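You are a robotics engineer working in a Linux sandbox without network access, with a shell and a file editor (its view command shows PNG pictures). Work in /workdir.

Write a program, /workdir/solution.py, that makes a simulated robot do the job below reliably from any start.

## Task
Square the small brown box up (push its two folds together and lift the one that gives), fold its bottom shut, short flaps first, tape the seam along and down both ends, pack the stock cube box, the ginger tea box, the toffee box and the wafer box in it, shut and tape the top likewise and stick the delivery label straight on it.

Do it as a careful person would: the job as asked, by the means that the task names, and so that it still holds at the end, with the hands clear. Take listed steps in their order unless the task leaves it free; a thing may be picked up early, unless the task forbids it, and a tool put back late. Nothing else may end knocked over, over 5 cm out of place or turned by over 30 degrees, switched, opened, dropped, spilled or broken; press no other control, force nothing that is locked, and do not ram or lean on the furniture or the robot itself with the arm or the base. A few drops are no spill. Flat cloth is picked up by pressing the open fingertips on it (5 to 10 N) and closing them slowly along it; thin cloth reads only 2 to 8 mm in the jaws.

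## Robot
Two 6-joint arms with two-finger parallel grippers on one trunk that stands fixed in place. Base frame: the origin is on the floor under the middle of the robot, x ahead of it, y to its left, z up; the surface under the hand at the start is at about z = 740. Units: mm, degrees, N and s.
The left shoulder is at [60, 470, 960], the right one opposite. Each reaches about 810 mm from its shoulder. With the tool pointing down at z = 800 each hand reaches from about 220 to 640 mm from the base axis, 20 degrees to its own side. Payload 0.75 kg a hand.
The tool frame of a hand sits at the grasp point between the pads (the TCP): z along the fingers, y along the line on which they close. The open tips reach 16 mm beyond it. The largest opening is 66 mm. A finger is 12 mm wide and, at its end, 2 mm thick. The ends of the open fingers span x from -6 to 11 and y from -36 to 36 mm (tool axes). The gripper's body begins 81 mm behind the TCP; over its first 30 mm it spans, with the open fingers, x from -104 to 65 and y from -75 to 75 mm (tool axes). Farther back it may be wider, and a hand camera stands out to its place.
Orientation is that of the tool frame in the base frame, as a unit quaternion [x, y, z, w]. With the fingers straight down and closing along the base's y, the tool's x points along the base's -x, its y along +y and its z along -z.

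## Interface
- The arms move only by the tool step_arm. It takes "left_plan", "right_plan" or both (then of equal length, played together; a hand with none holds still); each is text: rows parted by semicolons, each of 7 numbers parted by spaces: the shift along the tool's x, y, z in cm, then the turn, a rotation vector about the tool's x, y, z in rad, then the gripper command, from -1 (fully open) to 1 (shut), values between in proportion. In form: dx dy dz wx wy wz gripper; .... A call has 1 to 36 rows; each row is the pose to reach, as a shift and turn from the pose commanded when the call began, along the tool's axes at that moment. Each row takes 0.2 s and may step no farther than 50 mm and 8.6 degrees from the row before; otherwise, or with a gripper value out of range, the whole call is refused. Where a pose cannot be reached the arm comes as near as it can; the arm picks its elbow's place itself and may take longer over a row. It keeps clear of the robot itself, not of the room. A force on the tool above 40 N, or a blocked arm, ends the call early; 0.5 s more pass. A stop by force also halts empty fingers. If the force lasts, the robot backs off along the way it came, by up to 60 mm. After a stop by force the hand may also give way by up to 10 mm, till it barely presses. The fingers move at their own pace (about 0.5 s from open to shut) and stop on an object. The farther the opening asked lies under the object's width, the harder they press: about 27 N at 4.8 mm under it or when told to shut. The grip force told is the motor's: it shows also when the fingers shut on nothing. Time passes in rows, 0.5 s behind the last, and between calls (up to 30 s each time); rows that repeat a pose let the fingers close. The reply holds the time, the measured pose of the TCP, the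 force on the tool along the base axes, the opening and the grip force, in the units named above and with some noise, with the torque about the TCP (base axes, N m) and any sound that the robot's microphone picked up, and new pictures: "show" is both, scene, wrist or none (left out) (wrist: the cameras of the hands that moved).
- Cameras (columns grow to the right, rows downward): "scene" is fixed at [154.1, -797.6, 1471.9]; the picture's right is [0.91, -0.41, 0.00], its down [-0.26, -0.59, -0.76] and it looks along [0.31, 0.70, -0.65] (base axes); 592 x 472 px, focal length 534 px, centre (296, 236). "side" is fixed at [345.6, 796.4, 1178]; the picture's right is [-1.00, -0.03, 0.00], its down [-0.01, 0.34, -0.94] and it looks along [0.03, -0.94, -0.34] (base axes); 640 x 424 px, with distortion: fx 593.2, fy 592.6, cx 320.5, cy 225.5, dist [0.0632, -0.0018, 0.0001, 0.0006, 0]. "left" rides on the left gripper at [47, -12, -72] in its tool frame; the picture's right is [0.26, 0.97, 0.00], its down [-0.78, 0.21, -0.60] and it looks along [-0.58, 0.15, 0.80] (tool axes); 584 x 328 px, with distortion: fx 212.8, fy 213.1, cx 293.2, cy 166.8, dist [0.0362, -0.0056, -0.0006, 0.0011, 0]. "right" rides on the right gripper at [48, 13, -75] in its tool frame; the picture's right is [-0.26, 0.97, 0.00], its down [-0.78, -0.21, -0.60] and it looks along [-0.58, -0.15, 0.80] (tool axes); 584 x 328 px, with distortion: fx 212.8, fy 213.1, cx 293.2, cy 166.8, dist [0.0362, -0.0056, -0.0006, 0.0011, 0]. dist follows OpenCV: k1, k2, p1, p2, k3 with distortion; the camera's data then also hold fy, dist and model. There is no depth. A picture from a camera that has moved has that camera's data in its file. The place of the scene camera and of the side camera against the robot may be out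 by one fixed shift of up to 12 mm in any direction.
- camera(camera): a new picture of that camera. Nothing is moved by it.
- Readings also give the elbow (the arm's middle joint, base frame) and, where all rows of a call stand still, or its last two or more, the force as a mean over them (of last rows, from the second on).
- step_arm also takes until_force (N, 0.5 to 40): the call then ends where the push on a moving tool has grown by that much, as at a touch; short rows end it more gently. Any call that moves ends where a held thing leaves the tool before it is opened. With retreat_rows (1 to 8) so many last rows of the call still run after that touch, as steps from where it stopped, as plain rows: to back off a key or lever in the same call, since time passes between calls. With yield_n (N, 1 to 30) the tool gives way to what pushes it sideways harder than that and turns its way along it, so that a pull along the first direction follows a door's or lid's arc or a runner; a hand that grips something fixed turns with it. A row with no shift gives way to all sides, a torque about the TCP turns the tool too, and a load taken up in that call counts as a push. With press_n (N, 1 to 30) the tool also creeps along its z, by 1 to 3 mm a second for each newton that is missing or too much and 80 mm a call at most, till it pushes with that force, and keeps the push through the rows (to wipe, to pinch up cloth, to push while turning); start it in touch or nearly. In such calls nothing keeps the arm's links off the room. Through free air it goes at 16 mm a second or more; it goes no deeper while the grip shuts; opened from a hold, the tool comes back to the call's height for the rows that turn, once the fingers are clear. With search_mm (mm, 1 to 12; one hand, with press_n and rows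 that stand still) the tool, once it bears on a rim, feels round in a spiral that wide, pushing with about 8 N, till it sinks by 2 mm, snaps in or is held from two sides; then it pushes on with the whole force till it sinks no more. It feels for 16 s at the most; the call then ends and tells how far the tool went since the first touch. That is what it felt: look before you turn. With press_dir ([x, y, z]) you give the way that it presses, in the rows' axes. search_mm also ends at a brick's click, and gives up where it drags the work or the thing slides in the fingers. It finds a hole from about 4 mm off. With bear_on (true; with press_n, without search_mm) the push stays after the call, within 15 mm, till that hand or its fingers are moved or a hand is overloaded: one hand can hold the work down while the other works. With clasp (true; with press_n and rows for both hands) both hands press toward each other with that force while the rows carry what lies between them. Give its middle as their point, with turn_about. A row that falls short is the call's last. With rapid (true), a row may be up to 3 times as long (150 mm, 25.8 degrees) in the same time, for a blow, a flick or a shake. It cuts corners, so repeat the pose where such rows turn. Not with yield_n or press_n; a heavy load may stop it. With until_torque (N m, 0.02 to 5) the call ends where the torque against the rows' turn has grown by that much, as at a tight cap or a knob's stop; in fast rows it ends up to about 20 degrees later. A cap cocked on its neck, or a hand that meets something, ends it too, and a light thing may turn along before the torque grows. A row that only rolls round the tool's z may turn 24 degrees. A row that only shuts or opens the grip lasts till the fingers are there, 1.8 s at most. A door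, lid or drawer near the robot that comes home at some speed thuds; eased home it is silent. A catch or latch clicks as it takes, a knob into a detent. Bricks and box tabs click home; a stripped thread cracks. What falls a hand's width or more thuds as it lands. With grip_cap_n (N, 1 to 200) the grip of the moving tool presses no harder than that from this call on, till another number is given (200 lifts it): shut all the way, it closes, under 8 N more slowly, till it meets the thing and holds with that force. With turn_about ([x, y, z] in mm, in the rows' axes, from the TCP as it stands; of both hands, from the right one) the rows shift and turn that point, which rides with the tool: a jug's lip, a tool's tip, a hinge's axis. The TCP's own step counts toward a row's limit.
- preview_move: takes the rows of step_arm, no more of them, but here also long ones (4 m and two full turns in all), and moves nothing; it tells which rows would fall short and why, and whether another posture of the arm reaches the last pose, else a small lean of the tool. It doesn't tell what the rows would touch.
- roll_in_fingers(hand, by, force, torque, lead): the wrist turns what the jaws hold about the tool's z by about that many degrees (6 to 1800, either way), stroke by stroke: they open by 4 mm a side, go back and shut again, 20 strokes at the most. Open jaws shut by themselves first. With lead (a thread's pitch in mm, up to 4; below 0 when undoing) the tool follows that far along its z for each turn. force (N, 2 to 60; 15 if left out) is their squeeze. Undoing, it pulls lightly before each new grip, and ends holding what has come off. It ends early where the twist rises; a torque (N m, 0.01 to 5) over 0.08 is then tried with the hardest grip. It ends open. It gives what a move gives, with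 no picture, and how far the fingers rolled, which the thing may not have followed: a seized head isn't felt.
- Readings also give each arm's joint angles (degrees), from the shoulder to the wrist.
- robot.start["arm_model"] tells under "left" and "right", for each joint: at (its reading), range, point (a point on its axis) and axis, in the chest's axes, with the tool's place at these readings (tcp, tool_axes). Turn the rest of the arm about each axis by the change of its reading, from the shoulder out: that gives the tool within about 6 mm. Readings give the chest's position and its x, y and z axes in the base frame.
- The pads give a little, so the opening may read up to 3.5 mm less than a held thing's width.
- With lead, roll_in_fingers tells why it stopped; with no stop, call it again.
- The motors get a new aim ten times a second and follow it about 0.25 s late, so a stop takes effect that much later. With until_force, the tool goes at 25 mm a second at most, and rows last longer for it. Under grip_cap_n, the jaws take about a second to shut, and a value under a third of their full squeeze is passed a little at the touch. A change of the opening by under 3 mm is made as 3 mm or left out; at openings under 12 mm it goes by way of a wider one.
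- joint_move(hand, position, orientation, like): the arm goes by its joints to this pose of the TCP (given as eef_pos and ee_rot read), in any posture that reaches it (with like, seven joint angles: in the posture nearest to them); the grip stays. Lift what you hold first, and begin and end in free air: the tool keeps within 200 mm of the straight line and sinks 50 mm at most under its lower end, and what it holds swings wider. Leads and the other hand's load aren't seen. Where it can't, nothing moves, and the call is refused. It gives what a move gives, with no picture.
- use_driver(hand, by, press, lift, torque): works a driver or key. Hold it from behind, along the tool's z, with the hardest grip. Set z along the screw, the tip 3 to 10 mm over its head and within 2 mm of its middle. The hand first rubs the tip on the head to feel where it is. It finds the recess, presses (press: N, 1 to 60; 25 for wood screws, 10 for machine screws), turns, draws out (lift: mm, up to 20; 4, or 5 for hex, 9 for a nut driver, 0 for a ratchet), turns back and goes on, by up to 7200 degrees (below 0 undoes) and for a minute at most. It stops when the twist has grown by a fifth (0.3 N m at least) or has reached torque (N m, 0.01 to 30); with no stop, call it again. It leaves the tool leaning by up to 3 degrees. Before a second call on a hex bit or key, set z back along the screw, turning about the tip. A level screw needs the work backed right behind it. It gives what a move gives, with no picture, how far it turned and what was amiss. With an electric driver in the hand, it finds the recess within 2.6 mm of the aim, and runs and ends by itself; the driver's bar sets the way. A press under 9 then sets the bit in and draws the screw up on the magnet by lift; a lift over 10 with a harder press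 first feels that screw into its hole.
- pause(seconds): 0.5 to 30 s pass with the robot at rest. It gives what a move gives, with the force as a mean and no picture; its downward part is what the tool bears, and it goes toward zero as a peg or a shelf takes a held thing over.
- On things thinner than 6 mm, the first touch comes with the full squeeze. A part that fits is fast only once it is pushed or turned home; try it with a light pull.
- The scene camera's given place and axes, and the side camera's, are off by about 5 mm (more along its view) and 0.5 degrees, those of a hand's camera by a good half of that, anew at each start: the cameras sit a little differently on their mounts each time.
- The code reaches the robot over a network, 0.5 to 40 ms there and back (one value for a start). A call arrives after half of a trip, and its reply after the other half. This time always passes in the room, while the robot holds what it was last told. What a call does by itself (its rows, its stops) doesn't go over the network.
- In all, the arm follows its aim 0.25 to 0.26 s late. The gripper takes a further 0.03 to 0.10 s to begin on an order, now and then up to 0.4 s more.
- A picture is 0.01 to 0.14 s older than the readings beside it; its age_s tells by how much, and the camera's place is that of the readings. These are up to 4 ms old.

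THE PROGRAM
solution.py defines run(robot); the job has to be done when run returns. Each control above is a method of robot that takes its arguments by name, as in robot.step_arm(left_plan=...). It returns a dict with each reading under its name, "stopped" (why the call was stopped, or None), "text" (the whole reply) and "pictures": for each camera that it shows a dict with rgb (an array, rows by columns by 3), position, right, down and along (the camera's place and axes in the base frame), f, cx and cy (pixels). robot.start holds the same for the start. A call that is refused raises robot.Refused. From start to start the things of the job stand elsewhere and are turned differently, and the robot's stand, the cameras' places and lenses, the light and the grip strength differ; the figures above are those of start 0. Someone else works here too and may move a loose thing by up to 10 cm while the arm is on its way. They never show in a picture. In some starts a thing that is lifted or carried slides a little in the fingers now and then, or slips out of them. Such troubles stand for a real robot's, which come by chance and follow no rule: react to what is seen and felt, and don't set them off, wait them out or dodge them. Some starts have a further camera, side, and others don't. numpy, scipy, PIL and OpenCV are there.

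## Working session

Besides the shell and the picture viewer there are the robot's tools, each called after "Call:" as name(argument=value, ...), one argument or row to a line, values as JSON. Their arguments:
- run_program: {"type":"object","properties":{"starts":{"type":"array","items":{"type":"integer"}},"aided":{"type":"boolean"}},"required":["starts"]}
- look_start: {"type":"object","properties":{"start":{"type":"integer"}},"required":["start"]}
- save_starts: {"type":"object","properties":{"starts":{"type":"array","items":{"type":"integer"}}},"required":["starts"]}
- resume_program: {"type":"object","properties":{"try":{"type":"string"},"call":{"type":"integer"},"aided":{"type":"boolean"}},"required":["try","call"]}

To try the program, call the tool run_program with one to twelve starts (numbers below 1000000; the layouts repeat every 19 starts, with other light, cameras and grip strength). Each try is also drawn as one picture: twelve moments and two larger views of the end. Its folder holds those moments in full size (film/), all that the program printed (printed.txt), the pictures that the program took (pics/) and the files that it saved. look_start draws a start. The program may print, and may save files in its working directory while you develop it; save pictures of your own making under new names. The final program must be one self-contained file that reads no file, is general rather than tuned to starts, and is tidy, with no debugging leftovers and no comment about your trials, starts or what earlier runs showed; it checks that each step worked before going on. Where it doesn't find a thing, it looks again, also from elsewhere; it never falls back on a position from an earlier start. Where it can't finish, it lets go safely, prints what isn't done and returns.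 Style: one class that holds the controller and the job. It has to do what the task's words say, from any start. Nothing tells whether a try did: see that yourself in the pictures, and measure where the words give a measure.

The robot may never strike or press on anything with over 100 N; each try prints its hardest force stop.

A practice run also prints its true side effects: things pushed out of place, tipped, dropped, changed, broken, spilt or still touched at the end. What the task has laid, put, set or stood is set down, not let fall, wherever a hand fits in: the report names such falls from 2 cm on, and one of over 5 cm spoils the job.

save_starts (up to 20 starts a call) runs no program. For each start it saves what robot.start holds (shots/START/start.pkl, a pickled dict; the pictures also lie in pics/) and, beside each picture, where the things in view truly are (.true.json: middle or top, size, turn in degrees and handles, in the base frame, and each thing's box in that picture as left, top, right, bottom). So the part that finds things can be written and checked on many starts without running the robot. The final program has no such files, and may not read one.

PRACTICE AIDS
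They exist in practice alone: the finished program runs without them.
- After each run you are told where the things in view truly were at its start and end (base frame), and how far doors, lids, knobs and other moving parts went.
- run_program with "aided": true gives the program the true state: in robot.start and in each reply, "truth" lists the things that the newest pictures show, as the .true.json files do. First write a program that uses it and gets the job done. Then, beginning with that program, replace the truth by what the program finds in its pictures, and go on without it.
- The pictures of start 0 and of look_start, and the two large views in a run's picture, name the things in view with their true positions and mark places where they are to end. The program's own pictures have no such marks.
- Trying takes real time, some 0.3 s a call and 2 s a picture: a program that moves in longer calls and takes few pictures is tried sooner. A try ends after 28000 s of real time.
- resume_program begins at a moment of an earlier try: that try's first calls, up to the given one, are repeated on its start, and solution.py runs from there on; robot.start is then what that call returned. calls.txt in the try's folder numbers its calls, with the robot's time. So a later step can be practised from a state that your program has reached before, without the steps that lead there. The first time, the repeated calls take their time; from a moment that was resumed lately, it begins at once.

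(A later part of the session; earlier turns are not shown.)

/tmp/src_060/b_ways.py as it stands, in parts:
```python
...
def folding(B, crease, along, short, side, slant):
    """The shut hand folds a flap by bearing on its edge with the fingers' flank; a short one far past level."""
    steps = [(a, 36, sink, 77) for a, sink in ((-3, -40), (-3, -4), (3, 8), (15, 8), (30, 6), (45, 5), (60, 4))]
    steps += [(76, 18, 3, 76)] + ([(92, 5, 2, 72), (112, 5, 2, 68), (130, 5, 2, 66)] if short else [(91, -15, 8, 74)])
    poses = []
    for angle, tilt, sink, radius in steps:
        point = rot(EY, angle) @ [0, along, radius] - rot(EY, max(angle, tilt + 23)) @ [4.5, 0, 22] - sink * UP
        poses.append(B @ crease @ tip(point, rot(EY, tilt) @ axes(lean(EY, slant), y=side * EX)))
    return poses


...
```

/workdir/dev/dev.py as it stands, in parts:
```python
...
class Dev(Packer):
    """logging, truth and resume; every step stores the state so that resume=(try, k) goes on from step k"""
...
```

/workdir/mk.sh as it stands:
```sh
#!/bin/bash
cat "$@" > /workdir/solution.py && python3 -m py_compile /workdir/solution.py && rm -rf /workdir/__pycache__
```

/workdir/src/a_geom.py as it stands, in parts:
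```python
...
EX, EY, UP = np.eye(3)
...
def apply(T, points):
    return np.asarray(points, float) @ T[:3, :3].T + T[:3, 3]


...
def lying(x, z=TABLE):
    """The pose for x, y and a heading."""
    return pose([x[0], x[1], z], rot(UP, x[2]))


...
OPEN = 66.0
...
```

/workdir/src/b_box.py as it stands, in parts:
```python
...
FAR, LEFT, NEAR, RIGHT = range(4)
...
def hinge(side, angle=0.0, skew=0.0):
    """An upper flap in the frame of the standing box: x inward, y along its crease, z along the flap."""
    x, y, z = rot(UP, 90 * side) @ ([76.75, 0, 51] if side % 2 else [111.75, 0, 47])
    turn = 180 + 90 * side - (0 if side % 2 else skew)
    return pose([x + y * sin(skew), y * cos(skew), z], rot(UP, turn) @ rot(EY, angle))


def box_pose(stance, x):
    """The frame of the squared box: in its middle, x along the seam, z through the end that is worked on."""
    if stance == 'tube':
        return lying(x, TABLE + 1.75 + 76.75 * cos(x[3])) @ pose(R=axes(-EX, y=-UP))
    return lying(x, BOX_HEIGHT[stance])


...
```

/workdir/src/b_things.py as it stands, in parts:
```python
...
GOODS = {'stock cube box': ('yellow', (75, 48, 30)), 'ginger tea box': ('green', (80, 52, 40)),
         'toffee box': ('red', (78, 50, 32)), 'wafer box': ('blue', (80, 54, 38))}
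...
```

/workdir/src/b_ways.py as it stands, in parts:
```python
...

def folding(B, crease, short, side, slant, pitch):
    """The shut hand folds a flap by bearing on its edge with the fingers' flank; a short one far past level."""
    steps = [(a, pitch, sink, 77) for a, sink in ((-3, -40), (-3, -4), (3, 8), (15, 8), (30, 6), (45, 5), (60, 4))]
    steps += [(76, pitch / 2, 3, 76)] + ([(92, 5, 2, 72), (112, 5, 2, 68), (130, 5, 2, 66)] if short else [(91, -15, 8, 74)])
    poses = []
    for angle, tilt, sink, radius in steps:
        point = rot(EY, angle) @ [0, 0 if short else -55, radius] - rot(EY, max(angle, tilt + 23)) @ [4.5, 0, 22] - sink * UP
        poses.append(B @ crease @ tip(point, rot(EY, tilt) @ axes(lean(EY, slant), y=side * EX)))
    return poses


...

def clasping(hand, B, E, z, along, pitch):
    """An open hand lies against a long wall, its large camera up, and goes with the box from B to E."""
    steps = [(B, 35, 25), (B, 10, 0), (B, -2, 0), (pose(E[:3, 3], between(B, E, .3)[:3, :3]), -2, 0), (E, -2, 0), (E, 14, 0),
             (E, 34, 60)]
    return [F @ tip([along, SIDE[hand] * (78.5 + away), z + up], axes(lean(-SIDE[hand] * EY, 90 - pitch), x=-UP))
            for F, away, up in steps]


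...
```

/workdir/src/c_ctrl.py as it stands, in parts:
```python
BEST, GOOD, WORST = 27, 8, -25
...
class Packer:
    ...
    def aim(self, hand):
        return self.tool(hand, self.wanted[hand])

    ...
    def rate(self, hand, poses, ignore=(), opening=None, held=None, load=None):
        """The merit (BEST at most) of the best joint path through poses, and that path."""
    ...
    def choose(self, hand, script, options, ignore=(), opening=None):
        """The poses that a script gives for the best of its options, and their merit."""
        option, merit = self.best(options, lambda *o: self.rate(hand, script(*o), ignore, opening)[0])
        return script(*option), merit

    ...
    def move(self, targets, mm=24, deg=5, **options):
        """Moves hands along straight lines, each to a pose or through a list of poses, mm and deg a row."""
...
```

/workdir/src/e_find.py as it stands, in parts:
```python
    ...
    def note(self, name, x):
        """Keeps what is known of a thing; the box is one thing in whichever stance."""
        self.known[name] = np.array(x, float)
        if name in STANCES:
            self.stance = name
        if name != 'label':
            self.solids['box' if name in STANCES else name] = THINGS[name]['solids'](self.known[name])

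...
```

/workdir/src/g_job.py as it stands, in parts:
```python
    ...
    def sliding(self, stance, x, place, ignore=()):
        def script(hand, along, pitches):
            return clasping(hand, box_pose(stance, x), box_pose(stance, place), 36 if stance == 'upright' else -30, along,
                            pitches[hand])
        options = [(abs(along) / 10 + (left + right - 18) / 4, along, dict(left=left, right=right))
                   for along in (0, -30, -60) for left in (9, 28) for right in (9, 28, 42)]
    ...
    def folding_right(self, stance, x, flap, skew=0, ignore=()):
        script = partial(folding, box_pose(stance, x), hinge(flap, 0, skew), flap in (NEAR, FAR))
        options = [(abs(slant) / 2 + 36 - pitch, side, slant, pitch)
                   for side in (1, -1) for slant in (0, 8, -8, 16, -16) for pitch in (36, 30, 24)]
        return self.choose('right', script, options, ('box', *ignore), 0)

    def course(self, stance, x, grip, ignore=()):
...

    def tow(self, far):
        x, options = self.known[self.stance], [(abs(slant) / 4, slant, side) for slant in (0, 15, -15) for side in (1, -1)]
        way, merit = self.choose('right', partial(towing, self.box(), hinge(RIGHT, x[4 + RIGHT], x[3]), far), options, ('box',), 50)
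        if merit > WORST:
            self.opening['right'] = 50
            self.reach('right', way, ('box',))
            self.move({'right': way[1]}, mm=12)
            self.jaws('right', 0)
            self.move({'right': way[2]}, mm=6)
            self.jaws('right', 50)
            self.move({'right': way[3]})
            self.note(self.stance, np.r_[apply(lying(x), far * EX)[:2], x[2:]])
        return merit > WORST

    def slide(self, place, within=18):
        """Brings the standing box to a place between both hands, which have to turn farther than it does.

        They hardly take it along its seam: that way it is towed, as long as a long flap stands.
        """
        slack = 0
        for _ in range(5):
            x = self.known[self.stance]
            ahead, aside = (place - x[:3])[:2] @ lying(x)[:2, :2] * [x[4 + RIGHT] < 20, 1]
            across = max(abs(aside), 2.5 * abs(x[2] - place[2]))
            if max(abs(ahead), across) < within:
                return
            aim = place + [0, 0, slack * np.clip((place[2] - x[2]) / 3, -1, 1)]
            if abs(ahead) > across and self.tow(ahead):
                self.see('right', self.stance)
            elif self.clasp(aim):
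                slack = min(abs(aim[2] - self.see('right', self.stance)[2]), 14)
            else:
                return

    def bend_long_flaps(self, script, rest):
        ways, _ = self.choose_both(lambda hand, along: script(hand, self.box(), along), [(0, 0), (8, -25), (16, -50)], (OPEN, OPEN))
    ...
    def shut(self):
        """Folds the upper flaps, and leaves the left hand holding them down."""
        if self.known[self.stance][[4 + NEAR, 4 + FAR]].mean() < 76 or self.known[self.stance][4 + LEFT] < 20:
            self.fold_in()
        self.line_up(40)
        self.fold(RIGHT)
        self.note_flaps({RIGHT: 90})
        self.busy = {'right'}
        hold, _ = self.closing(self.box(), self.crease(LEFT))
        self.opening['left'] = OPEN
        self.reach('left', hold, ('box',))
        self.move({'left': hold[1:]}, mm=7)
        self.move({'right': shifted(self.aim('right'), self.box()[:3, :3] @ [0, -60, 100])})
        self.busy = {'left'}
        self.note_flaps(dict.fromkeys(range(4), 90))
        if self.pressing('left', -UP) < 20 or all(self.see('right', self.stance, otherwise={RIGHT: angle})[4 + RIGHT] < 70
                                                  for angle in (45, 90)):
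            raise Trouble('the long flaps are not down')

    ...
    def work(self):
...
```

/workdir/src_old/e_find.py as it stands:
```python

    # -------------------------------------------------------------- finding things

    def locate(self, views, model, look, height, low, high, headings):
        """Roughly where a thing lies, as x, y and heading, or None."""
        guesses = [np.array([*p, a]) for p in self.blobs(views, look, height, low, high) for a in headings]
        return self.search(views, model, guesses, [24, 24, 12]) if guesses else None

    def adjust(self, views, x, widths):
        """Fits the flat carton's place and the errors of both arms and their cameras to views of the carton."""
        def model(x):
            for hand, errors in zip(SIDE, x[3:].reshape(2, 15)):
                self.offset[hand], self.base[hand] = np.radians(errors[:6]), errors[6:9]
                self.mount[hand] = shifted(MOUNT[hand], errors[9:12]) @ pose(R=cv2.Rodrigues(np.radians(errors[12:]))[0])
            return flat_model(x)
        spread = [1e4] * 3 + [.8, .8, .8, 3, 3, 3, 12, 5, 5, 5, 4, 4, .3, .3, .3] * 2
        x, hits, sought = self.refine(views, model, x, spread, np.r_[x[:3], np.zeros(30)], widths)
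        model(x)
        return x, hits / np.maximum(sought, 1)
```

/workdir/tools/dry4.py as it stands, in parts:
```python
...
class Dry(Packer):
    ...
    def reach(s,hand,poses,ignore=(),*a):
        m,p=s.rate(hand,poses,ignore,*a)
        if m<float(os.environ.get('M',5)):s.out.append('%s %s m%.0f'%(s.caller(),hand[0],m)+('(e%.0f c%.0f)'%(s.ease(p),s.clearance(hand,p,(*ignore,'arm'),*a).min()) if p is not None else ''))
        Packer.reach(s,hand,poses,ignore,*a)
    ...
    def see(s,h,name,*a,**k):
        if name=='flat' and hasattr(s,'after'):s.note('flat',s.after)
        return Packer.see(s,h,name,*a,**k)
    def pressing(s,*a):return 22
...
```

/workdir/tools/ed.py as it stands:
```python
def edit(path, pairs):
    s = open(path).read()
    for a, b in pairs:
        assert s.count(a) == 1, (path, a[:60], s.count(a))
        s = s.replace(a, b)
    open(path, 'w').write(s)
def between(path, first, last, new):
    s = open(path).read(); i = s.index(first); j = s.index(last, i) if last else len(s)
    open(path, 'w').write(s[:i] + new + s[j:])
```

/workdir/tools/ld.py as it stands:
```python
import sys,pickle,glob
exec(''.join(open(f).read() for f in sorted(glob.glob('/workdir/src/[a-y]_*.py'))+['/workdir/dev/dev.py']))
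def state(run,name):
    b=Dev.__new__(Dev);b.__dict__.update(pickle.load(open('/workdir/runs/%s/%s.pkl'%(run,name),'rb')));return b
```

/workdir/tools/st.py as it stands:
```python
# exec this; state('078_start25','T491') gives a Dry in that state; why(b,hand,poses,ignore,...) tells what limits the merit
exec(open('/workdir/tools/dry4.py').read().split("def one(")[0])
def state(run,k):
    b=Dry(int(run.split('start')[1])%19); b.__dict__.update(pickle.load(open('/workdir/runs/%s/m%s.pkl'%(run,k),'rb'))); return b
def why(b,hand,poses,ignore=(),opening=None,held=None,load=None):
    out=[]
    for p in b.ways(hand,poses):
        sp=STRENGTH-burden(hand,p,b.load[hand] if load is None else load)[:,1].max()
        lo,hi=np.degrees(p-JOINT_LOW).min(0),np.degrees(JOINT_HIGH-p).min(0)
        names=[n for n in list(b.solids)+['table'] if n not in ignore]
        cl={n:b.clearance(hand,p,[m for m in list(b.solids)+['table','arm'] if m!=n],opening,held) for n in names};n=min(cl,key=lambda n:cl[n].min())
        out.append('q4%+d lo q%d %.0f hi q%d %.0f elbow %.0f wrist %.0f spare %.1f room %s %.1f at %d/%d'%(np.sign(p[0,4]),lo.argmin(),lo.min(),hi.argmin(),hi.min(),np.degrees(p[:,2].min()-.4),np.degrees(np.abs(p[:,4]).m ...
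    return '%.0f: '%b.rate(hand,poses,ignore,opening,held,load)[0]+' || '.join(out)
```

```bash
cd /workdir && cat > /tmp/t.py <<'EOF'
exec(open('/workdir/tools/st.py').read())
b=state('079_start46','3')
for flap in (NEAR,FAR):
 for stance in ('inverted','upright'):
  for x in ([355,-120,-26],[355,-130,-31],[340,-110,-35],[355,-150,-36],[375,-170,-34],[340,-130,-40],[370,-110,-22],[390,-190,-34]):
    x=np.array(x,float); s=''
    for pitch in (36,30):
      s+=' | p%d'%pitch
      for slant in (16,8,0,-8,-16):
        s+=' %4.0f'%max(b.rate('right',folding(box_pose(stance,x),hinge(flap,0,8*(flap==NEAR and stance=='inverted')),True,side,slant,pitch),('box',*GOODS),0)[0] for side in (1,-1))
    print(flap,stance[0],x,s)
EOF
python3 /tmp/t.py; ./lg 079_start56 120 142 'travel.*\| *$|fit |camera' | cut -c1-170
```

```text
2 i [ 355. -120.  -26.]  | p36   26   26   26   26   23 | p30   26   26   26   26   23
2 i [ 355. -130.  -31.]  | p36   26   26   26   26   26 | p30   26   26   26   26   26
2 i [ 340. -110.  -35.]  | p36   26   26   26   26   26 | p30   26   26   26   26   26
2 i [ 355. -150.  -36.]  | p36   26   26   26   26   26 | p30   26   26   26   26   26
2 i [ 375. -170.  -34.]  | p36   26   26   26   26   26 | p30   26   26   26   26   26
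2 i [ 340. -130.  -40.]  | p36   26   26   26   26   26 | p30   26   26   26   26   26
2 i [ 370. -110.  -22.]  | p36   26   26   26   26   18 | p30   26   26   26   26   18
2 i [ 390. -190.  -34.]  | p36   26   26   26   26   25 | p30   26   26   26   26   26
2 u [ 355. -120.  -26.]  | p36   26   26   26   26   25 | p30   26   26   26   26   26
2 u [ 355. -130.  -31.]  | p36   26   26   26   26   25 | p30   26   26   26   26   26
2 u [ 340. -110.  -35.]  | p36   26   26   26   26   26 | p30   26   26   26   26   26
2 u [ 355. -150.  -36.]  | p36   26   26   26   26   26 | p30   26   26   26   26   26
2 u [ 375. -170.  -34.]  | p36   26   26   26   26   26 | p30   26   26   26   26   26
2 u [ 340. -130.  -40.]  | p36   26   26   26   26   26 | p30   26   26   26   26   26
2 u [ 370. -110.  -22.]  | p36   26   26   26   25   24 | p30   26   26   26   26   25
2 u [ 390. -190.  -34.]  | p36   26   26   26   26   25 | p30   26   26   26   26   26
0 i [ 355. -120.  -26.]  | p36   25   26   26   26   26 | p30   25   25   26   26   26
0 i [ 355. -130.  -31.]  | p36   25   26   26   26   26 | p30   25   26   26   26   26
0 i [ 340. -110.  -35.]  | p36   25   26   26   26   26 | p30   24   26   26   26   26
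0 i [ 355. -150.  -36.]  | p36   25   26   26   26   26 | p30   25   26   26   26   26
0 i [ 375. -170.  -34.]  | p36   25   26   26   26   26 | p30   25   26   26   26   26
0 i [ 340. -130.  -40.]  | p36   25   26   26   26   26 | p30   25   26   26   26   26
0 i [ 370. -110.  -22.]  | p36   25   25   26   26   26 | p30   20   25   26   26   26
0 i [ 390. -190.  -34.]  | p36   25   26   26   26   26 | p30   25   26   26   26   26
0 u [ 355. -120.  -26.]  | p36   26   26   26   26   26 | p30   25   26   26   26   26
0 u [ 355. -130.  -31.]  | p36   26   26   26   26   26 | p30   26   26   26   26   26
0 u [ 340. -110.  -35.]  | p36   26   26   26   26   26 | p30   26   26   26   26   26
0 u [ 355. -150.  -36.]  | p36   26   26   26   26   26 | p30   26   26   26   26   26
0 u [ 375. -170.  -34.]  | p36   26   26   26   26   26 | p30   26   26   26   26   26
0 u [ 340. -130.  -40.]  | p36   26   26   26   26   26 | p30   26   26   26   26   26
0 u [ 370. -110.  -22.]  | p36   25   26   26   26   26 | p30   25   26   26   26   26
0 u [ 390. -190.  -34.]  | p36   26   26   26   26   26 | p30   26   26   26   26   26
SAW inverted [350 -106 -31 1 85 43 85 5] error [-2 6 1]
123 shut/fold:1732 R [348 -215 1000] e[-1 0 -1] F[0 1 1]
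124 shut/fold:1733 R [383 -159 935] e[1 0 6] F[-1 2 5] bbf 19 btf -2 fbf 30 lbf 85 lw 90 small [407 5 866] y157 t90 stock [291 80 755] y-75 t0 toffe [478 24 756] y28 t0
126 seal/shut:1796 L [333 -90 925] e[0 -7 30] F[0 0 16] w65.4 bbf 13 btf 1 fbf 80 lbf 89 rbf 99 small [403 18 866] y164 t90 stock [288 86 755] y-76 t0 toffe [483 42 756] 
127 seal/shut:1797 R [352 -209 1024] e[1 2 -4] F[0 1 -2]
SAW inverted [382 -52 -16 1 90 90 90 90] error [1 3 0]
SAW tape gun [465 -552 31] error [6 4 0]
SAW tape gun [466 -555 31] error [7 1 0]
135 take_gun/take:1306 R [439 -592 808] e[0 0 0] F[1 -1 2] w43.7
136 take/settle:1307 R [439 -592 808] e[0 -1 0] F[0 -1 1] w43.7
138 take_gun/take:1309 R [438 -591 766] e[-1 0 0] F[1 0 1] w43.7
139 take/jaws:1310 R [438 -592 765] e[-1 0 -1] F[-2 -1 10] w21.7 g33 red t [460 -558 769] y32 t0
140 tape/take_gun:1863 R [376 -631 824] e[-1 -2 0] F[-3 3 0] w21.7 red t [416 -631 831] y-2 t59
141 tape/take_gun:1863 R [377 -641 884] e[-2 1 -4] F[-1 0 -7] w21.7 red t [418 -644 888] y2 t78
TROUBLE 141 shut and tape its bottom Trouble('the right hand cannot get at its work') ['seal:1958', 'tape:1898', 'take_gun:1864', 'reach:1007']
MARK T142 call 142
```

```bash
cd /workdir && cat src/f_carry.py src/e_find.py
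```

```text
    # -------------------------------------------------------------- carrying things

    def take(self, hand, name, script, options, width, opening, force):
        """Closes a hand on a thing, the best way that a script gives, and gives the option for that way.

        A way goes down to the grip in three poses; the fourth is where the thing would be put back.
        """
        def plan():
            option, _ = self.best(options, lambda *o: self.rate(hand, script(*o), (name, 'table'), opening)[0])
            self.reach(hand, script(*option), (name, 'table'))
            return option, script(*option)
        for _ in range(5):
            self.opening[hand], before = opening, self.known[name]
            plan()
            if np.linalg.norm(self.see(hand, name, here=True)[:2] - before[:2]) > 15:
                continue
            self.opening[hand] = opening
            option, way = plan()
            self.move({hand: way[1]}, mm=16)
            self.settle(hand)
            if self.unmoved(hand, name):
                self.move({hand: way[2]}, mm=8)
                if -5 < self.jaws(hand, 0, rows=6, grip_cap_n=force) - width < 9:
                    self.holding[hand] = (name, way, opening, width)
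                    del self.solids[name]
                    return option
                self.jaws(hand, opening, grip_cap_n=200)
            self.move({hand: way[1::-1]}, mm=16)
        raise Trouble('the fingers missed the %s' % name)

    def put(self, hand, way, opening, into=None):
        """Sets what a hand holds down at the end of a way, and goes back along it."""
        self.reach(hand, way, ('table',))
        if into and not self.unmoved(hand, into):
            raise Trouble('the box has been moved')
        self.move({hand: way[1:-1]}, mm=14)
        self.settle(hand)
        self.move({hand: way[-1]}, mm=6)
        self.unload(hand)
        self.jaws(hand, opening, rows=3)
        self.move({hand: way[1::-1] if into else descent(way[-1])[0]}, mm=14, grip_cap_n=200)

    def lost(self, hand):
        return hand in self.holding and self.reading[hand + '_width'] < self.holding[hand][3] - 7

    def unload(self, hand):
        self.load[hand], self.held[hand] = np.zeros(4), np.zeros((0, 4))
        return self.holding.pop(hand)[0]

    def put_back(self, hand):
        name, way, opening, _ = self.holding[hand]
        self.put(hand, way[:2:-1], opening)
        self.note(name, self.known[name])

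    def draw(self, hand, name, script, options, *grasp):
        """Draws a thing over the table, to a place that comes first in each of a script's options."""
        place, *_ = self.take(hand, name, script, options, *grasp)
        self.move({hand: self.holding[hand][1][3]}, mm=6, deg=3)
        self.known[name] = place
        self.put_back(hand)
        self.see(hand, name, here=True)

    def grip_for(self, hand, name, solid, grips):
        """The best of some grips on one of the goods, and its merit."""
        return self.best(grips, lambda *grip: self.rate(hand, goods_picking(solid, *grip), (name, 'table'), OPEN)[0])

    def lift_goods(self, hand, name, grips):
        """Picks up one of the goods, and gives the tool's pose in its frame."""
        def script(*grip):
            return goods_picking(self.solids[name][0], *grip)
        half = self.solids[name][0][1]
        pitch, _, side = self.take(hand, name, script, grips, 2 * half[1] - 1, OPEN, 6)
        grip = shifted(goods_grip(half, pitch, 0, side), (self.at(hand) - self.aim(hand))[2, 3] * UP)
        self.load[hand] = GOODS_LOAD
        self.held[hand] = np.array([[*apply(inv(grip), [x, 0, 0]), half[2]] for x in (-24, 0, 24)])
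        self.move({hand: self.holding[hand][1][4:]}, mm=14)
        return grip

    def handy(self, name, x):
        """The merit of the right hand's grip for packing one of the goods that lies at x."""
        return self.grip_for('right', name, goods_solids(name, x)[0], PACKING_GRIPS)[1]

    def free_spots(self, name):
        spots = [np.r_[x, y, turn, self.known[name][3]] for y in np.arange(-40, self.table[1] - 50, 40)
                 for x in np.arange(max(self.table[0] + 38, 265), 510, 45) for turn in range(-165, 180, 45)]
        return [x for x in spots if gap(goods_solids(name, x)[0], self.obstacles((name,))) > 25]

    def draw_goods(self, name, free=lambda x: True):
        """If one of the goods can only be gripped askew, too weakly to lift it, this draws it nearer, best to a free spot."""
        def script(x, *grip):
            return goods_picking(self.solids[name][0], *grip)[:3] + goods_picking(goods_solids(name, x)[0], *grip)[2:3]

        def liftable(x):
            return max(self.grip_for(hand, name, goods_solids(name, x)[0], LEVEL_GRIPS)[1] for hand in SIDE)

        def merits(x):
            for share in (1, .5):
                yield 3 * gap(goods_solids(name, start + share * (x - start))[0], self.obstacles((name,))) - 45 * share
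            yield self.rate(hand, script(x, *grips[hand][0]), (name, 'table'), OPEN)[0] + 15
            yield liftable(x) - 12 * (not free(x))
        start, (solid,) = self.known[name], self.solids[name]
        if liftable(start) < 0:
            grips = {hand: self.grip_for(hand, name, solid, SHIFTING_GRIPS) for hand in SIDE}
            hand = max(SIDE, key=lambda h: grips[h][1])
            places = [start + [*shift, 0] for shift in itertools.product(range(-120, 41, 40), range(-40, 81, 40), range(-75, 76, 25))]
            (place,), _ = self.best([(math.dist(x[:2], (430, 60)) / 20 + abs(x[2] - start[2]) / 15, x) for x in places],
                                    lambda x: least(merits(x)))
            self.draw(hand, name, script, [(cost, place, *grip) for cost, *grip in SHIFTING_GRIPS], 2 * solid[1][1], OPEN, 6)

    def shift_goods(self, name, spots):
        """Sets one of the goods on one of some spots, best where the right hand can take it, and tells whether it could."""
        def spot_for(hand, grip):
            def merit(x):
                way = descent(goods_solids(name, x)[0][0] @ grip)
                found = self.rate(hand, way, (name, 'table'), OPEN, load=GOODS_LOAD)[0]
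                return found if found < WORST else found + np.clip(self.handy(name, x) - 20, -12, 0)
            return self.best([(abs(x[1]) / 100, x) for x in spots], merit)
        self.draw_goods(name)
        solid, = self.solids[name]
        grips = {hand: self.grip_for(hand, name, solid, SHIFTING_GRIPS) for hand in SIDE}
        merits = {hand: merit - abs(roll) / 1.5 + 4 * SIDE[hand] for hand, ((pitch, roll, side), merit) in grips.items()
                  if merit > WORST and spot_for(hand, goods_grip(solid[1], pitch, 0, side))[1] > -12}
        if not merits:
            return False
        hand = max(merits, key=merits.get)
        grip = self.lift_goods(hand, name, SHIFTING_GRIPS)
        (spot,), _ = spot_for(hand, grip)
        self.put(hand, descent(goods_solids(name, spot)[0][0] @ grip), OPEN)
        self.note(name, spot)
        return True

    def choose_both(self, script, options, openings, ignore=()):
        """The ways that a script gives the two hands for the best of its options, and their merit."""
        option, merit = self.best(options, lambda *o: least(self.rate(hand, script(hand, *o), ('box', *ignore), opening)[0]
                                                            for hand, opening in zip(SIDE, openings)))
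        return {hand: script(hand, *option) for hand in SIDE}, merit

    def together(self, ways, openings, ignore=('box',)):
        """Takes both hands to the beginnings of their ways."""
        for hand, opening in zip(SIDE, openings):
            self.opening[hand] = opening
            self.reach(hand, ways[hand], ignore)
            self.busy.add(hand)
        self.busy.clear()

    def both(self, ways, first, last, mm):
        self.move({hand: ways[hand][first:last + 1] for hand in SIDE}, mm=mm, deg=6)

    # -------------------------------------------------------------- finding things

    def note(self, name, x):
        """Keeps what is known of a thing; the box is one thing in whichever stance."""
        self.known[name] = np.array(x, float)
        if name in STANCES:
            self.stance = name
        if name != 'label':
            self.solids['box' if name in STANCES else name] = THINGS[name]['solids'](self.known[name])

    def fit(self, views, name, guesses):
        """A thing's numbers as some views show them, and whether its outline matches them well."""
        model, spread = THINGS[name]['model'], np.array(THINGS[name]['spread'])
        x = self.search(views, model, guesses, np.r_[20, 20, 10, np.where(spread[3:] > 10, 24, 0)])
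        x, hits, sought, doubt = self.refine(views, model, x, spread)
        return x, hits.sum() > max(.5 * sought.sum(), 12) and doubt[:3].max() < 2

    def spot(self, views, name, low, high, headings, extras=()):
        """Guesses at a thing's numbers, from the patches of its colour between two corners of the table."""
        patches = self.blobs(views, THINGS[name]['look'], THINGS[name]['height'], low, high)
        return [np.r_[p, a, extras] for p in patches for a in headings]

    def see(self, hand, name, here=False, otherwise=None):
        """Finds a thing anew with a hand's camera: from where that is, if here, and else or then from elsewhere.

        For the box, otherwise gives the angles that some flaps have if they are not as they should be.
        """
        kind, before, views = THINGS[name], self.known[name], []
        x = before
        for attempt in range(4):
            if attempt or not here:
                if attempt > 1 and OTHER[hand] not in self.busy:
                    self.park(OTHER[hand])
                fan = 22 + 15 * attempt if name in BOX_HEIGHT else 180
                places = self.viewpoints(hand, np.r_[x[:2], kind['height']], np.add(kind['distance'], [0, 60 * attempt]),
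                                         np.add(kind['slant'], [0, 5 * attempt]),
                                         ('box' if name in (*STANCES, 'label') else name,),
                                         heading(x[:2] - SHOULDER[hand][:2]) + np.array([-fan, fan]))
                places = [q for q in places if all(apart(self.tool(hand, q), self.tool(hand, view['joints']))[1] > 35
                                                   for view in views)]
                if not places:
                    continue
                self.opening[hand] = OPEN
                self.go_to_any(hand, places, 4 * (name in STANCES))
            views = views[-1:] + [self.picture(hand)]
            turns = (0, 45, 90, 135) if name in GOODS else before[2] + np.arange(-25, 335 if name in self.dropped else 26, 25)
            guesses = [before] + [guess for face in (range(3) if name in GOODS and attempt else [None])
                                  for guess in self.spot(views, name, before[:2] - 130 - 60 * attempt, before[:2] + 130 + 60 * attempt,
                                                         turns, before[3:] if face is None else face)]
            x, sure = self.fit(views, name, guesses + [with_flaps(guess, otherwise) for guess in guesses if otherwise])
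            if sure:
                self.note(name, x)
                return x
        raise Trouble('the %s is not to be seen' % ('box' if name in STANCES else name))

    def unmoved(self, hand, name):
        """Whether, seen from where a hand is, a thing still stands where it was found."""
        kind, before = THINGS[name], self.known[name]
        x, hits, sought, _ = self.refine([self.picture(hand)], kind['model'], before, np.minimum(kind['spread'], 4),
                                         widths=(16, 8, 4, 3))
        return hits[0] >= .3 * sought[0] - 3 and np.linalg.norm(x[:2] - before[:2]) < (16 if name in STANCES else 8)

    def adjust(self, views, x, widths):
        """Fits the flat carton's place and the errors of both arms and their cameras to views of the carton."""
        def model(x):
            for hand, errors in zip(SIDE, x[3:].reshape(2, 15)):
                self.offset[hand], self.base[hand] = np.radians(errors[:6]), errors[6:9]
                self.mount[hand] = shifted(MOUNT[hand], errors[9:12]) @ pose(R=cv2.Rodrigues(np.radians(errors[12:]))[0])
            return flat_model(x)
        spread = [1e4] * 3 + [.8, .8, .8, 3, 3, 3, 12, 5, 5, 5, 4, 4, .3, .3, .3] * 2
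        x, hits, sought, _ = self.refine(views, model, x, spread, np.r_[x[:3], np.zeros(30)], widths)
        model(x)
        return x, hits / np.maximum(sought, 1)

    def overview(self, shift):
        """Pictures of the whole table from both hands, high above it."""
        def above(hand, pitch):
            R = rot(EY, -pitch) @ rot(UP, -15 * SIDE[hand]) @ DOWN
            return pose([310 + 2 * pitch, 230 * SIDE[hand] - 100 + shift, 1110], R)
        views = []
        for hand in sorted(SIDE, key=lambda h: -self.arm_gap(h, self.postures(h, above(h, -5))[0])[0]):
            self.reach(hand, [above(hand, -5), above(hand, 15)])
        for pitch in (-5, 15):
            self.move({hand: [above(hand, pitch)] * 2 for hand in SIDE})
            views += [self.picture(hand) for hand in SIDE]
        return views

    def tour(self, hand, target, count=7):
        """Pictures of a point from postures that differ as much as they can."""
        places, chosen, views = self.viewpoints(hand, target, (200, 430), (0, 55), ('unseen',), count=1200), [self.wanted[hand]], []
        for _ in range(min(count, len(places))):
            chosen.append(places[np.linalg.norm((places[:, None] - chosen) * [2, 2, 2, 1, 1.5, .7], axis=2).min(1).argmax()])
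        chosen = chosen[1:]
        while chosen:
            self.travel(hand, chosen.pop(np.argmin([np.abs(q - self.wanted[hand]).sum() for q in chosen])))
            views.append(self.picture(hand))
        return views

    def table_edges(self, views):
        """How near to the robot and how far to the left the table top reaches."""
        grid = np.mgrid[150:700:5, -600:560:5, TABLE:TABLE + 1].reshape(3, -1).T
        top = grid[sum(self.shows(view, grid, 'table') - .6 * ~self.shows(view, grid, 'hidden') for view in views) > 0]
        return np.percentile(top[:, 0], 1), np.percentile(top[:, 1], 99)

    def survey(self):
        """Calibrates both arms on the flat carton's outline, and finds everything on the table."""
        self.solids['unseen'] = [block(pose(), [STAND, -800, 700], [900, 600, 830]), block(pose(), [640, -800, 700], [900, 600, 1050])]
        views = self.overview(self.random.uniform(-60, 60) if self.cast else 0)
        guesses = self.spot(views, 'flat', (120, -600), (680, 100), range(-135, -40, 30))
        if not guesses:
            raise Trouble('the flat box is not to be seen')
        x = np.r_[self.search(views, flat_model, guesses, [24, 24, 12]), np.zeros(30)]
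        x, _ = self.adjust(views, x, (40, 30, 20, 10, 5, 3))
        for hand in SIDE:
            self.park(OTHER[hand])
            views += self.tour(hand, apply(lying(x), [-60 * SIDE[hand], 0, 0]))
        x, shares = self.adjust(views, x, (30, 20, 10, 5, 3, 2, 2))
        if np.sort(shares)[2] < .45:
            raise Trouble('the pictures of the flat box do not agree')
        self.note('flat', x[:3])
        self.table = self.table_edges(views[:4])
        areas = {'tape gun': ((200, -850), (780, -200), (-30, 0, 30, 60)), 'feeder': ((380, -150), (780, 450), (-30, 0, 30)),
                 'leaflet': ((550, -750), (1100, 250), (-30, 0, 30)),
                 **{name: ((170, -220), (740, 480), (0, 45, 90, 135), 0) for name in GOODS}}
        for name, area in areas.items():
            guesses, model = self.spot(views[:4], name, *area), THINGS[name]['model']
            if not guesses and name != 'leaflet':
                raise Trouble('the %s is not to be seen' % name)
            if name == 'feeder':
                model = lambda x: {**THINGS['feeder']['model'](x), 'dark/white grey': [corners(feeder_solids(x)[0])]}
            if guesses:
                rough = self.search(views[:4], model, guesses, np.r_[24, 24, 12, np.zeros(len(guesses[0]) - 3)])
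                self.note(name, self.fit(views, name, [rough])[0])
        del self.solids['unseen']
```

```bash
cd /workdir && cat > /tmp/e.py <<'EOF'
exec(open('/workdir/tools/ed.py').read())
edit('src/b_ways.py',[("def folding(B, crease, short, side, slant, pitch):","def folding(B, crease, short, side, slant):"),
('''"""The shut hand folds a flap by bearing on its edge with the fingers' flank; a short one far past level."""
    steps = [(a, pitch, sink, 77)''','''"""The shut hand folds a flap by bearing on its edge with the fingers' flank; a short one far past level.

    The flank slopes so much that it presses the light box down more than it pushes it away.
    """
    steps = [(a, 36, sink, 77)'''),
("[(76, pitch / 2, 3, 76)]","[(76, 18, 3, 76)]"),
('''def clasping(hand, B, E, z, along, pitch):
    """An open hand lies against a long wall, its large camera up, and goes with the box from B to E."""
''','''def clasping(hand, stance, x, place, along, pitch):
    """An open hand lies against a long wall, its large camera up, and goes with the box from x to another place."""
    B, E, z = box_pose(stance, x), box_pose(stance, place), 36 if stance == 'upright' else -30
''')])
edit('src/g_job.py',[('''            return clasping(hand, box_pose(stance, x), box_pose(stance, place), 36 if stance == 'upright' else -30, along,
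                            pitches[hand])
''','''            return clasping(hand, stance, x, place, along, pitches[hand])
'''),
('''        options = [(abs(slant) / 2 + 36 - pitch, side, slant, pitch)
                   for side in (1, -1) for slant in (0, 8, -8, 16, -16) for pitch in (36, 30, 24)]
        return self.choose('right', script, options, ('box', *ignore), 0)
''','''        slants = (0, -8, -16, -24, -32) if flap == RIGHT else (0, 8, -8)
        return self.choose('right', script, [(abs(a) / 2, side, a) for side in (1, -1) for a in slants], ('box', *ignore), 0)
'''),
('''    def tow(self, far):
''','''    def push(self, aside, turn):
        x = self.known[self.stance]
        place = np.r_[apply(lying(x), aside * EY)[:2], x[2] + turn, x[3:]]
        way, merit = self.choose('right', partial(clasping, 'right', self.stance, x, place, 0), [(0, 9), (5, 28), (8, 42)], ('box',), OPEN)
        if merit > WORST:
            self.opening['right'] = OPEN
            self.reach('right', way, ('box',))
            self.move({'right': way[1:]}, mm=7)
            self.note(self.stance, place)
        return merit > WORST

    def tow(self, far):
'''),
('''        They hardly take it along its seam: that way it is towed, as long as a long flap stands.
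''','''        They hardly take it along its seam: that way it is towed, as long as a long flap stands.
        Where the left hand cannot get at it, the right one pushes it over.
'''),
('''                slack = min(abs(aim[2] - self.see('right', self.stance)[2]), 14)
            else:
''','''                slack = min(abs(aim[2] - self.see('right', self.stance)[2]), 14)
            elif max(aside, 2.5 * (place[2] - x[2])) > within and self.push(max(aside, 30), np.clip(place[2] - x[2], 0, 28)):
                self.see('right', self.stance)
            else:
'''),
('''        if self.pressing('left', -UP) < 20 or all(self.see('right', self.stance, otherwise={RIGHT: angle})[4 + RIGHT] < 70
                                                  for angle in (45, 90)):
''','''        level = 33 < self.pressing('left', -UP) < 48
        if not level or all(self.see('right', self.stance, otherwise={RIGHT: angle})[4 + RIGHT] < 70 for angle in (45, 90)):
''')])
EOF
python3 /tmp/e.py && cat exp/j2.py exp/e44.py mk2.sh; grep -hE "seal/shut/move:[0-9]+ t=[0-9]+ \| L " runs/0[56]*_start*/log.txt runs/07[0-4]*/log.txt | sed -E 's/.* e\[[-0-9]+ [-0-9]+ ([-0-9]+)\].*/\1/' | sort -n | uniq -c | tr '\n' ';'; time python3 tools/dry4.py 8 18 2>&1 | tail -5
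```

```text
def run(robot):
    Dev(robot).work()
def run(robot):
    Dev(robot, last=1).work()
#!/bin/bash
cd /workdir; ./mk.sh src/[a-y]_*.py dev/dev.py "$@"
      4 -6;      6 -5;      3 -4;      2 -3;      2 -2;      5 -1;      3 -0;      2 0;      1 1;      1 7;      5 8;      5 9;      5 10;      1 11;      4 12;      6 13;      2 14;      2 22;      1 23;      4 24;     12 25;      3 26;      9 40;      8 41;      1 42;      1 53;      1 99;8 t229 n87 p14 cpu6 | bench [355 -130 -34]; l tof[0 9 1]; tof->[490 280]; sto->[400 120]; ERR shut and tape its bottom: the long flaps are not down ['seal:1973', 'shut:1818']; order 
18 t199 n74 p12 cpu5 | bench [355 -130 -34]; sto->[283 80]; ERR shut and tape its bottom: the long flaps are not down ['seal:1973', 'shut:1818']; order 
real	0m7.674s
user	0m12.321s
sys	0m0.116s
```

```bash
cd /workdir && grep -n "pressing" tools/dry4.py
```

```text
75:    def pressing(s,*a):return 22
```

```bash
cd /workdir && sed -i "s/    def pressing(s,\*a):return 22/    def pressing(s,*a):return 40 if sys._getframe(1).f_code.co_name=='shut' else 22/" tools/dry4.py && time python3 tools/dry4.py 8 18 2>&1 | tail -5; cat > exp/r1.py <<'EOF'
def run(robot):
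    Dev(robot, resume=('079_start46', 'T226'), last=3).work()
EOF
./mk2.sh exp/r1.py; sed -n '226,227p' runs/079_start46/calls.txt | cut -c1-100
```

```text
8 t1162 n384 p75 cpu25 | bench [355 -130 -34]; l tof[0 9 1]; tof->[490 280]; sto->[400 120]; slide-turn_over; slide-peel
18 t1067 n338 p67 cpu20 | bench [355 -130 -34]; sto->[283 80]; slide-turn_over
The label lies 0 mm and 0 degrees off its place.
The label lies 0 mm and 0 degrees off its place.
226 612.1 s camera
227 613.1 s step_arm
real	0m27.416s
user	0m46.398s
sys	0m0.241s
```

Call:
resume_program(
  try="079_start46",
  call=226,
  aided=true,
)

```text
start 46: the program ran to its end; ended at 747 s after 56 calls; force stops 1, the hardest at 46 N; side effects: none; picture: runs/080_start46/film.png
truly, at the start (base frame, mm): small brown box middle [414.0, -150.0, 742.0], turned -74.0 degrees; stock cube box middle [296.0, 34.0, 755.0], turned 16.0 degrees; small brown box inside top [371.0, -163.0, 818.0], turned -74.0 degrees; ginger tea box middle [241.0, 159.0, 760.0], turned -3.0 degrees; toffee box middle [415.0, 35.0, 756.0], turned -84.0 degrees; wafer box middle [404.0, 218.0, 759.0], turned 154.0 degrees; delivery label middle [540.0, 58.0, 815.0], turned -55.0 degrees; small brown box back bottom flap middle [371.0, -319.0, 751.0], turned to 0.0 degrees (shut 90.0, open 0.0); small brown box back wall middle [456.0, -294.0, 751.0], turned to 178.0 degrees (shut 90.0, open 0.0); small brown box front bottom flap middle [328.0, -175.0, 742.0], turned to 0.0 degrees (shut 90.0, open 0.0); small brown box left bottom flap middle [322.0, -140.0, 748.0], turned to 0.0 degrees (shut 90.0, open 0.0); small brown box left wall middle [404.0, -116.0, 748.0], turned to 2.0 degrees (shut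 90.0, open 0.0); small brown box right bottom flap middle [384.0, -351.0, 744.0], turned to -0.0 degrees (shut 90.0, open 0.0); small brown box right wall middle [466.0, -328.0, 744.0], turned to 2.0 degrees (shut 90.0, open 0.0); small brown box back top flap middle [541.0, -269.0, 751.0], turned to 0.0 degrees (shut 90.0, open 0.0); label feeder middle [561.0, 73.0, 777.0], turned -55.0 degrees
truly, at the end (base frame, mm): small brown box middle [613.0, 81.0, 866.0], turned 143.0 degrees; stock cube box middle [493.0, 281.0, 755.0], turned 60.0 degrees; small brown box inside top [567.0, 20.0, 911.0], turned 143.0 degrees; ginger tea box middle [241.0, 159.0, 760.0], turned -3.0 degrees; toffee box middle [419.0, 144.0, 756.0], turned 3.0 degrees; wafer box middle [404.0, 218.0, 759.0], turned 154.0 degrees; delivery label middle [632.0, 138.0, 816.0], turned -34.0 degrees; red tape gun middle [435.0, -517.0, 769.0], turned -1.0 degrees
truly, parts that move: small brown box back bottom flap turns from 90 (shut) to 0 (open) degrees: 0 at the start, -10.9 to 65.4 on the way, 36 at the end; small brown box back wall turns from 90 (shut) to 0 (open) degrees: 178 at the start, 89.3 to 178 on the way, 90.6 at the end; small brown box front bottom flap turns from 90 (shut) to 0 (open) degrees: 0 at the start, -1.5 to 90.3 on the way, 47.1 at the end; small brown box left bottom flap turns from 90 (shut) to 0 (open) degrees: 0 at the start, 0 to 127.4 on the way, 87.2 at the end; small brown box left wall turns from 90 (shut) to 0 (open) degrees: 2 at the start, 2 to 90.7 on the way, 89.4 at the end; small brown box right bottom flap turns from 90 (shut) to 0 (open) degrees: -0 at the start, -0 to 127 on the way, 86.2 at the end; small brown box right wall turns from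 90 (shut) to 0 (open) degrees: 2 at the start, 2 to 90.7 on the way, 89.4 at the end; small brown box back top flap turns from 90 (shut) to 0 (open) degrees: 0 at the start, -4.4 to 1.8 on the way, -0.5 at the end
Could not shut and tape its bottom: the right hand cannot get at its work.
Could not shut and tape its bottom: the tape is not to be seen.
Could not shut and tape its bottom: the tape is not to be seen.
Could not shut and tape its bottom: the tape is not to be seen.
Could not shut and tape its bottom: the tape is not to be seen.
Not done: shut and tape its bottom.
```

```bash
cd /workdir && ./lg 080_start46 226 275 'travel.*\| *$|fit |HUE' | cut -c1-230
```

```text
227 let_go/jaws:2066 R [406 -13 1076] e[0 -1 1] F[0 -1 -3] g0
MARK 3 call 229
SAW inverted [418 -16 -69 2 90 51 90 47] error [1 3 0]
242 slide/push:1638 R [364 -100 907] e[0 0 1] F[2 3 -2] rbf 87 small [534 13 867] y131 t90 toffe [419 144 756] y3 t0 deliv [564 65 816] y-46 t1
SAW inverted [475 -32 -49 1 90 50 90 47] error [0 4 0]
246 slide/push:1638 R [427 -119 903] e[1 -1 2] F[3 2 -4] bbf 36 small [567 34 867] y137 t90 deliv [591 89 816] y-40 t1
SAW inverted [514 -17 -43 1 90 50 90 45] error [0 4 0]
250 slide/push:1638 R [462 -101 903] e[0 0 2] F[4 2 -3] ltf 3 small [592 57 867] y141 t90 deliv [613 113 816] y-36 t0
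SAW inverted [542 3 -38 1 90 49 90 40] error [-1 5 1]
254 slide/push:1638 R [490 -80 903] e[1 0 2] F[4 2 -4] small [613 81 866] y143 t90 deliv [632 138 816] y-34 t0
SAW inverted [565 26 -36 0 90 49 90 39] error [-1 6 1]
TROUBLE 256 shut and tape its bottom Trouble('the right hand cannot get at its work') ['seal:1973', 'shut:1806', 'fold:1747', 'reach:1011']
MARK T257 call 257
258 let_go/jaws:2066 R [346 -146 1056] e[-3 -2 2] F[3 2 -1] g0
SAW inverted [564 25 -36 0 90 50 90 39] error [-2 5 1]
TROUBLE 262 shut and tape its bottom Trouble('the tape is not to be seen') ['seal:1970', 'taped:1948']
MARK T263 call 263
SAW inverted [565 25 -36 0 90 50 90 40] error [-1 5 1]
TROUBLE 267 shut and tape its bottom Trouble('the tape is not to be seen') ['seal:1970', 'taped:1948']
MARK T268 call 268
SAW inverted [566 25 -37 1 90 50 90 40] error [0 5 0]
TROUBLE 274 shut and tape its bottom Trouble('the tape is not to be seen') ['seal:1970', 'taped:1948']
MARK T275 call 275
```

```bash
cd /workdir && cat > /tmp/e.py <<'EOF'
exec(open('/workdir/tools/ed.py').read())
edit('src/g_job.py',[("elif max(aside, 2.5 * (place[2] - x[2])) > within and self.push(max(aside, 30), np.clip(place[2] - x[2], 0, 28)):",
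"elif aside > within and self.push(aside, np.clip(place[2] - x[2], -aside / 5, aside / 5)):"),
("        Where the left hand cannot get at it, the right one pushes it over.\n","        If it stands too far right for the left hand, the right one pushes it over.\n")])
EOF
python3 /tmp/e.py; ./lg 079_start50 0 999 'travel.*\| *$|fit |HUE' | grep -B22 "jammed" | cut -c1-200;  ./lg 079_start21 540 567 'travel.*\| *$|fit |HUE' | cut -c1-200
```

```text
407 tow/jaws:1636 R [346 -205 906] e[0 -1 2] F[0 2 1] w2.7 g33 btf 1 small [426 -82 792] y-34 t90 stock [366 -81 762] y-35 t0 ginge [456 -138 767] y144 t0 toffe [317 -149 763] y147 t0 wafer [409 -205 
408 slide/tow:1637 R [324 -190 906] e[3 -3 1] F[4 3 0] w2.4 small [407 -69 792] y-35 t90 stock [346 -67 762] y-36 t0 ginge [435 -125 767] y143 t0 toffe [296 -134 763] y145 t0 wafer [386 -192 766] y-36
409 tow/jaws:1638 R [321 -188 905] e[0 -1 1] F[4 3 -1] w50.3 g0 btf -7
410 slide/tow:1639 R [323 -184 978] e[-1 -1 -1] F[0 -1 -3] w50.3
SAW upright [364 -125 -35 0 2 -5 0 3] error [1 8 0]
416 fold_short_flaps/fold:1732 R [262 -50 929] e[2 0 3] F[1 1 2]
417 fold_short_flaps/fold:1733 R [311 -81 834] e[6 -1 5] F[3 0 5] ltf 116 small [403 -66 792] y-36 t90 stock [343 -63 762] y-36 t0 ginge [431 -122 767] y143 t0 toffe [292 -130 763] y145 t0 wafer [382 
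418 fold_in/fold_short_flaps:1748 R [316 -90 955] e[0 -2 -1] F[-1 0 -2] ltf 59 stock [341 -63 762] y-36 t0
SAW upright [359 -120 -35 0 1 -6 68 -4] error [2 9 0]
422 fold_short_flaps/fold:1732 R [468 -193 929] e[2 -2 3] F[1 0 2]
423 fold_short_flaps/fold:1733 R [420 -156 834] e[-2 4 6] F[-2 2 4] rtf 119 small [406 -67 792] y-35 t90 stock [345 -64 762] y-35 t0 ginge [435 -123 767] y144 t0 toffe [296 -132 763] y146 t0 wafer [38
424 fold_in/fold_short_flaps:1748 R [409 -152 956] e[-1 0 0] F[0 0 -2] rtf 60
SAW upright [364 -121 -34 -1 68 -6 68 -9] error [1 9 1]
430 shut/fold_in:1769 R [354 -163 879] e[-1 -1 5] F[0 0 1]
431 shut/fold_in:1770 R [355 -161 839] e[4 -1 4] F[4 3 1] w65.6 ltf 88 rtf 94 small [397 -61 792] y-36 t90 stock [337 -57 762] y-37 t0 ginge [427 -118 767] y143 t0 toffe [286 -125 763] y145 t0 wafer [
432 shut/fold_in:1771 R [355 -161 834] e[3 -2 6] F[2 -1 5] ltf 93 rtf 101
433 shut/fold_in:1772 L [389 -48 941] e[-1 1 5] F[-1 0 1] w65.6
434 shut/fold_in:1773 L [359 -100 917] e[3 0 15] F[-4 7 7] ftf 31
435 shut/fold_in:1774 R [317 -137 954] e[1 -1 -1] F[1 -1 -3] ftf 27 ltf 84 rtf 83
436 shut/fold_in:1775 L [353 -114 912] e[4 -3 26] F[-2 2 12] w65.6 ftf 36 rtf 85 small [397 -65 792] y-36 t90 stock [337 -61 762] y-37 t0 ginge [426 -121 767] y143 t0 toffe [286 -129 763] y145 t0 wafe
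437 shut/fold_in:1777 L [367 -84 974] e[0 0 -2] F[-1 0 -3] w65.6 ftf 8 ltf 73 rtf 69
438 shut/fold_in:1778 L [335 104 1006] e[-2 -1 0] F[4 -3 0] w65.6
TROUBLE 438 shut and tape the top Trouble('the long flap has jammed on a short one') ['seal:1957', 'shut:1788', 'fold_in:1781']
SAW upright [364 -124 -34 0 0 -8 5 -1] error [5 4 0]
545 fold_short_flaps/fold:1732 R [261 -50 930] e[1 1 4] F[1 1 1]
546 fold_short_flaps/fold:1733 R [310 -80 835] e[6 0 6] F[3 -2 5] ltf 116 stock [340 -62 762] y-35 t0 ginge [427 -119 767] y144 t0 toffe [293 -129 763] y146 t0 wafer [382 -188 766] y144 t0
547 fold_in/fold_short_flaps:1748 R [316 -90 953] e[0 -2 -3] F[1 1 -2] ltf 58 small [400 -63 792] y-34 t90
SAW upright [362 -120 -34 -1 -1 -8 68 -3] error [5 7 0]
551 fold_short_flaps/fold:1732 R [468 -192 930] e[-1 -2 4] F[1 1 1]
552 fold_short_flaps/fold:1733 R [421 -156 833] e[-3 4 4] F[-3 0 4] rtf 117 small [403 -65 792] y-34 t90 stock [342 -65 762] y-35 t0 ginge [430 -121 767] y144 t0 toffe [295 -132 763] y146 t0 wafer [38
553 fold_in/fold_short_flaps:1748 R [412 -152 954] e[0 1 -2] F[0 0 -3] rtf 59
SAW upright [364 -124 -34 -1 68 -9 68 -6] error [3 6 0]
559 shut/fold_in:1769 R [356 -165 876] e[1 -1 3] F[0 0 2]
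560 shut/fold_in:1770 R [355 -163 839] e[3 -1 4] F[5 4 2] ltf 86 rtf 91 small [391 -58 792] y-35 t90 stock [331 -57 762] y-35 t0 ginge [418 -114 767] y143 t0 toffe [282 -124 763] y146 t0 wafer [372 -1
561 shut/fold_in:1771 R [355 -163 832] e[3 -1 5] F[1 -1 5] ltf 92 rtf 100
562 shut/fold_in:1772 L [388 -50 939] e[-1 0 3] F[1 -2 1]
563 shut/fold_in:1773 L [358 -105 920] e[2 -3 18] F[-6 7 10] ftf 27
564 shut/fold_in:1774 R [317 -141 957] e[0 -3 1] F[1 -1 -3] ltf 84 rtf 83
565 shut/fold_in:1775 L [355 -115 916] e[6 -2 29] F[-1 4 13] ftf 31 small [391 -62 792] y-35 t90 stock [331 -60 762] y-35 t0 ginge [418 -118 767] y143 t0 toffe [283 -128 763] y146 t0 wafer [373 -188 7
566 shut/fold_in:1777 L [368 -87 976] e[1 -1 0] F[0 0 -2] ftf 6 ltf 64 rtf 60
567 shut/fold_in:1778 L [337 102 1008] e[0 -2 2] F[4 -3 -1]
TROUBLE 567 shut and tape the top Trouble('the long flap has jammed on a short one') ['seal:1957', 'shut:1788', 'fold_in:1781']
MARK T568 call 568
```

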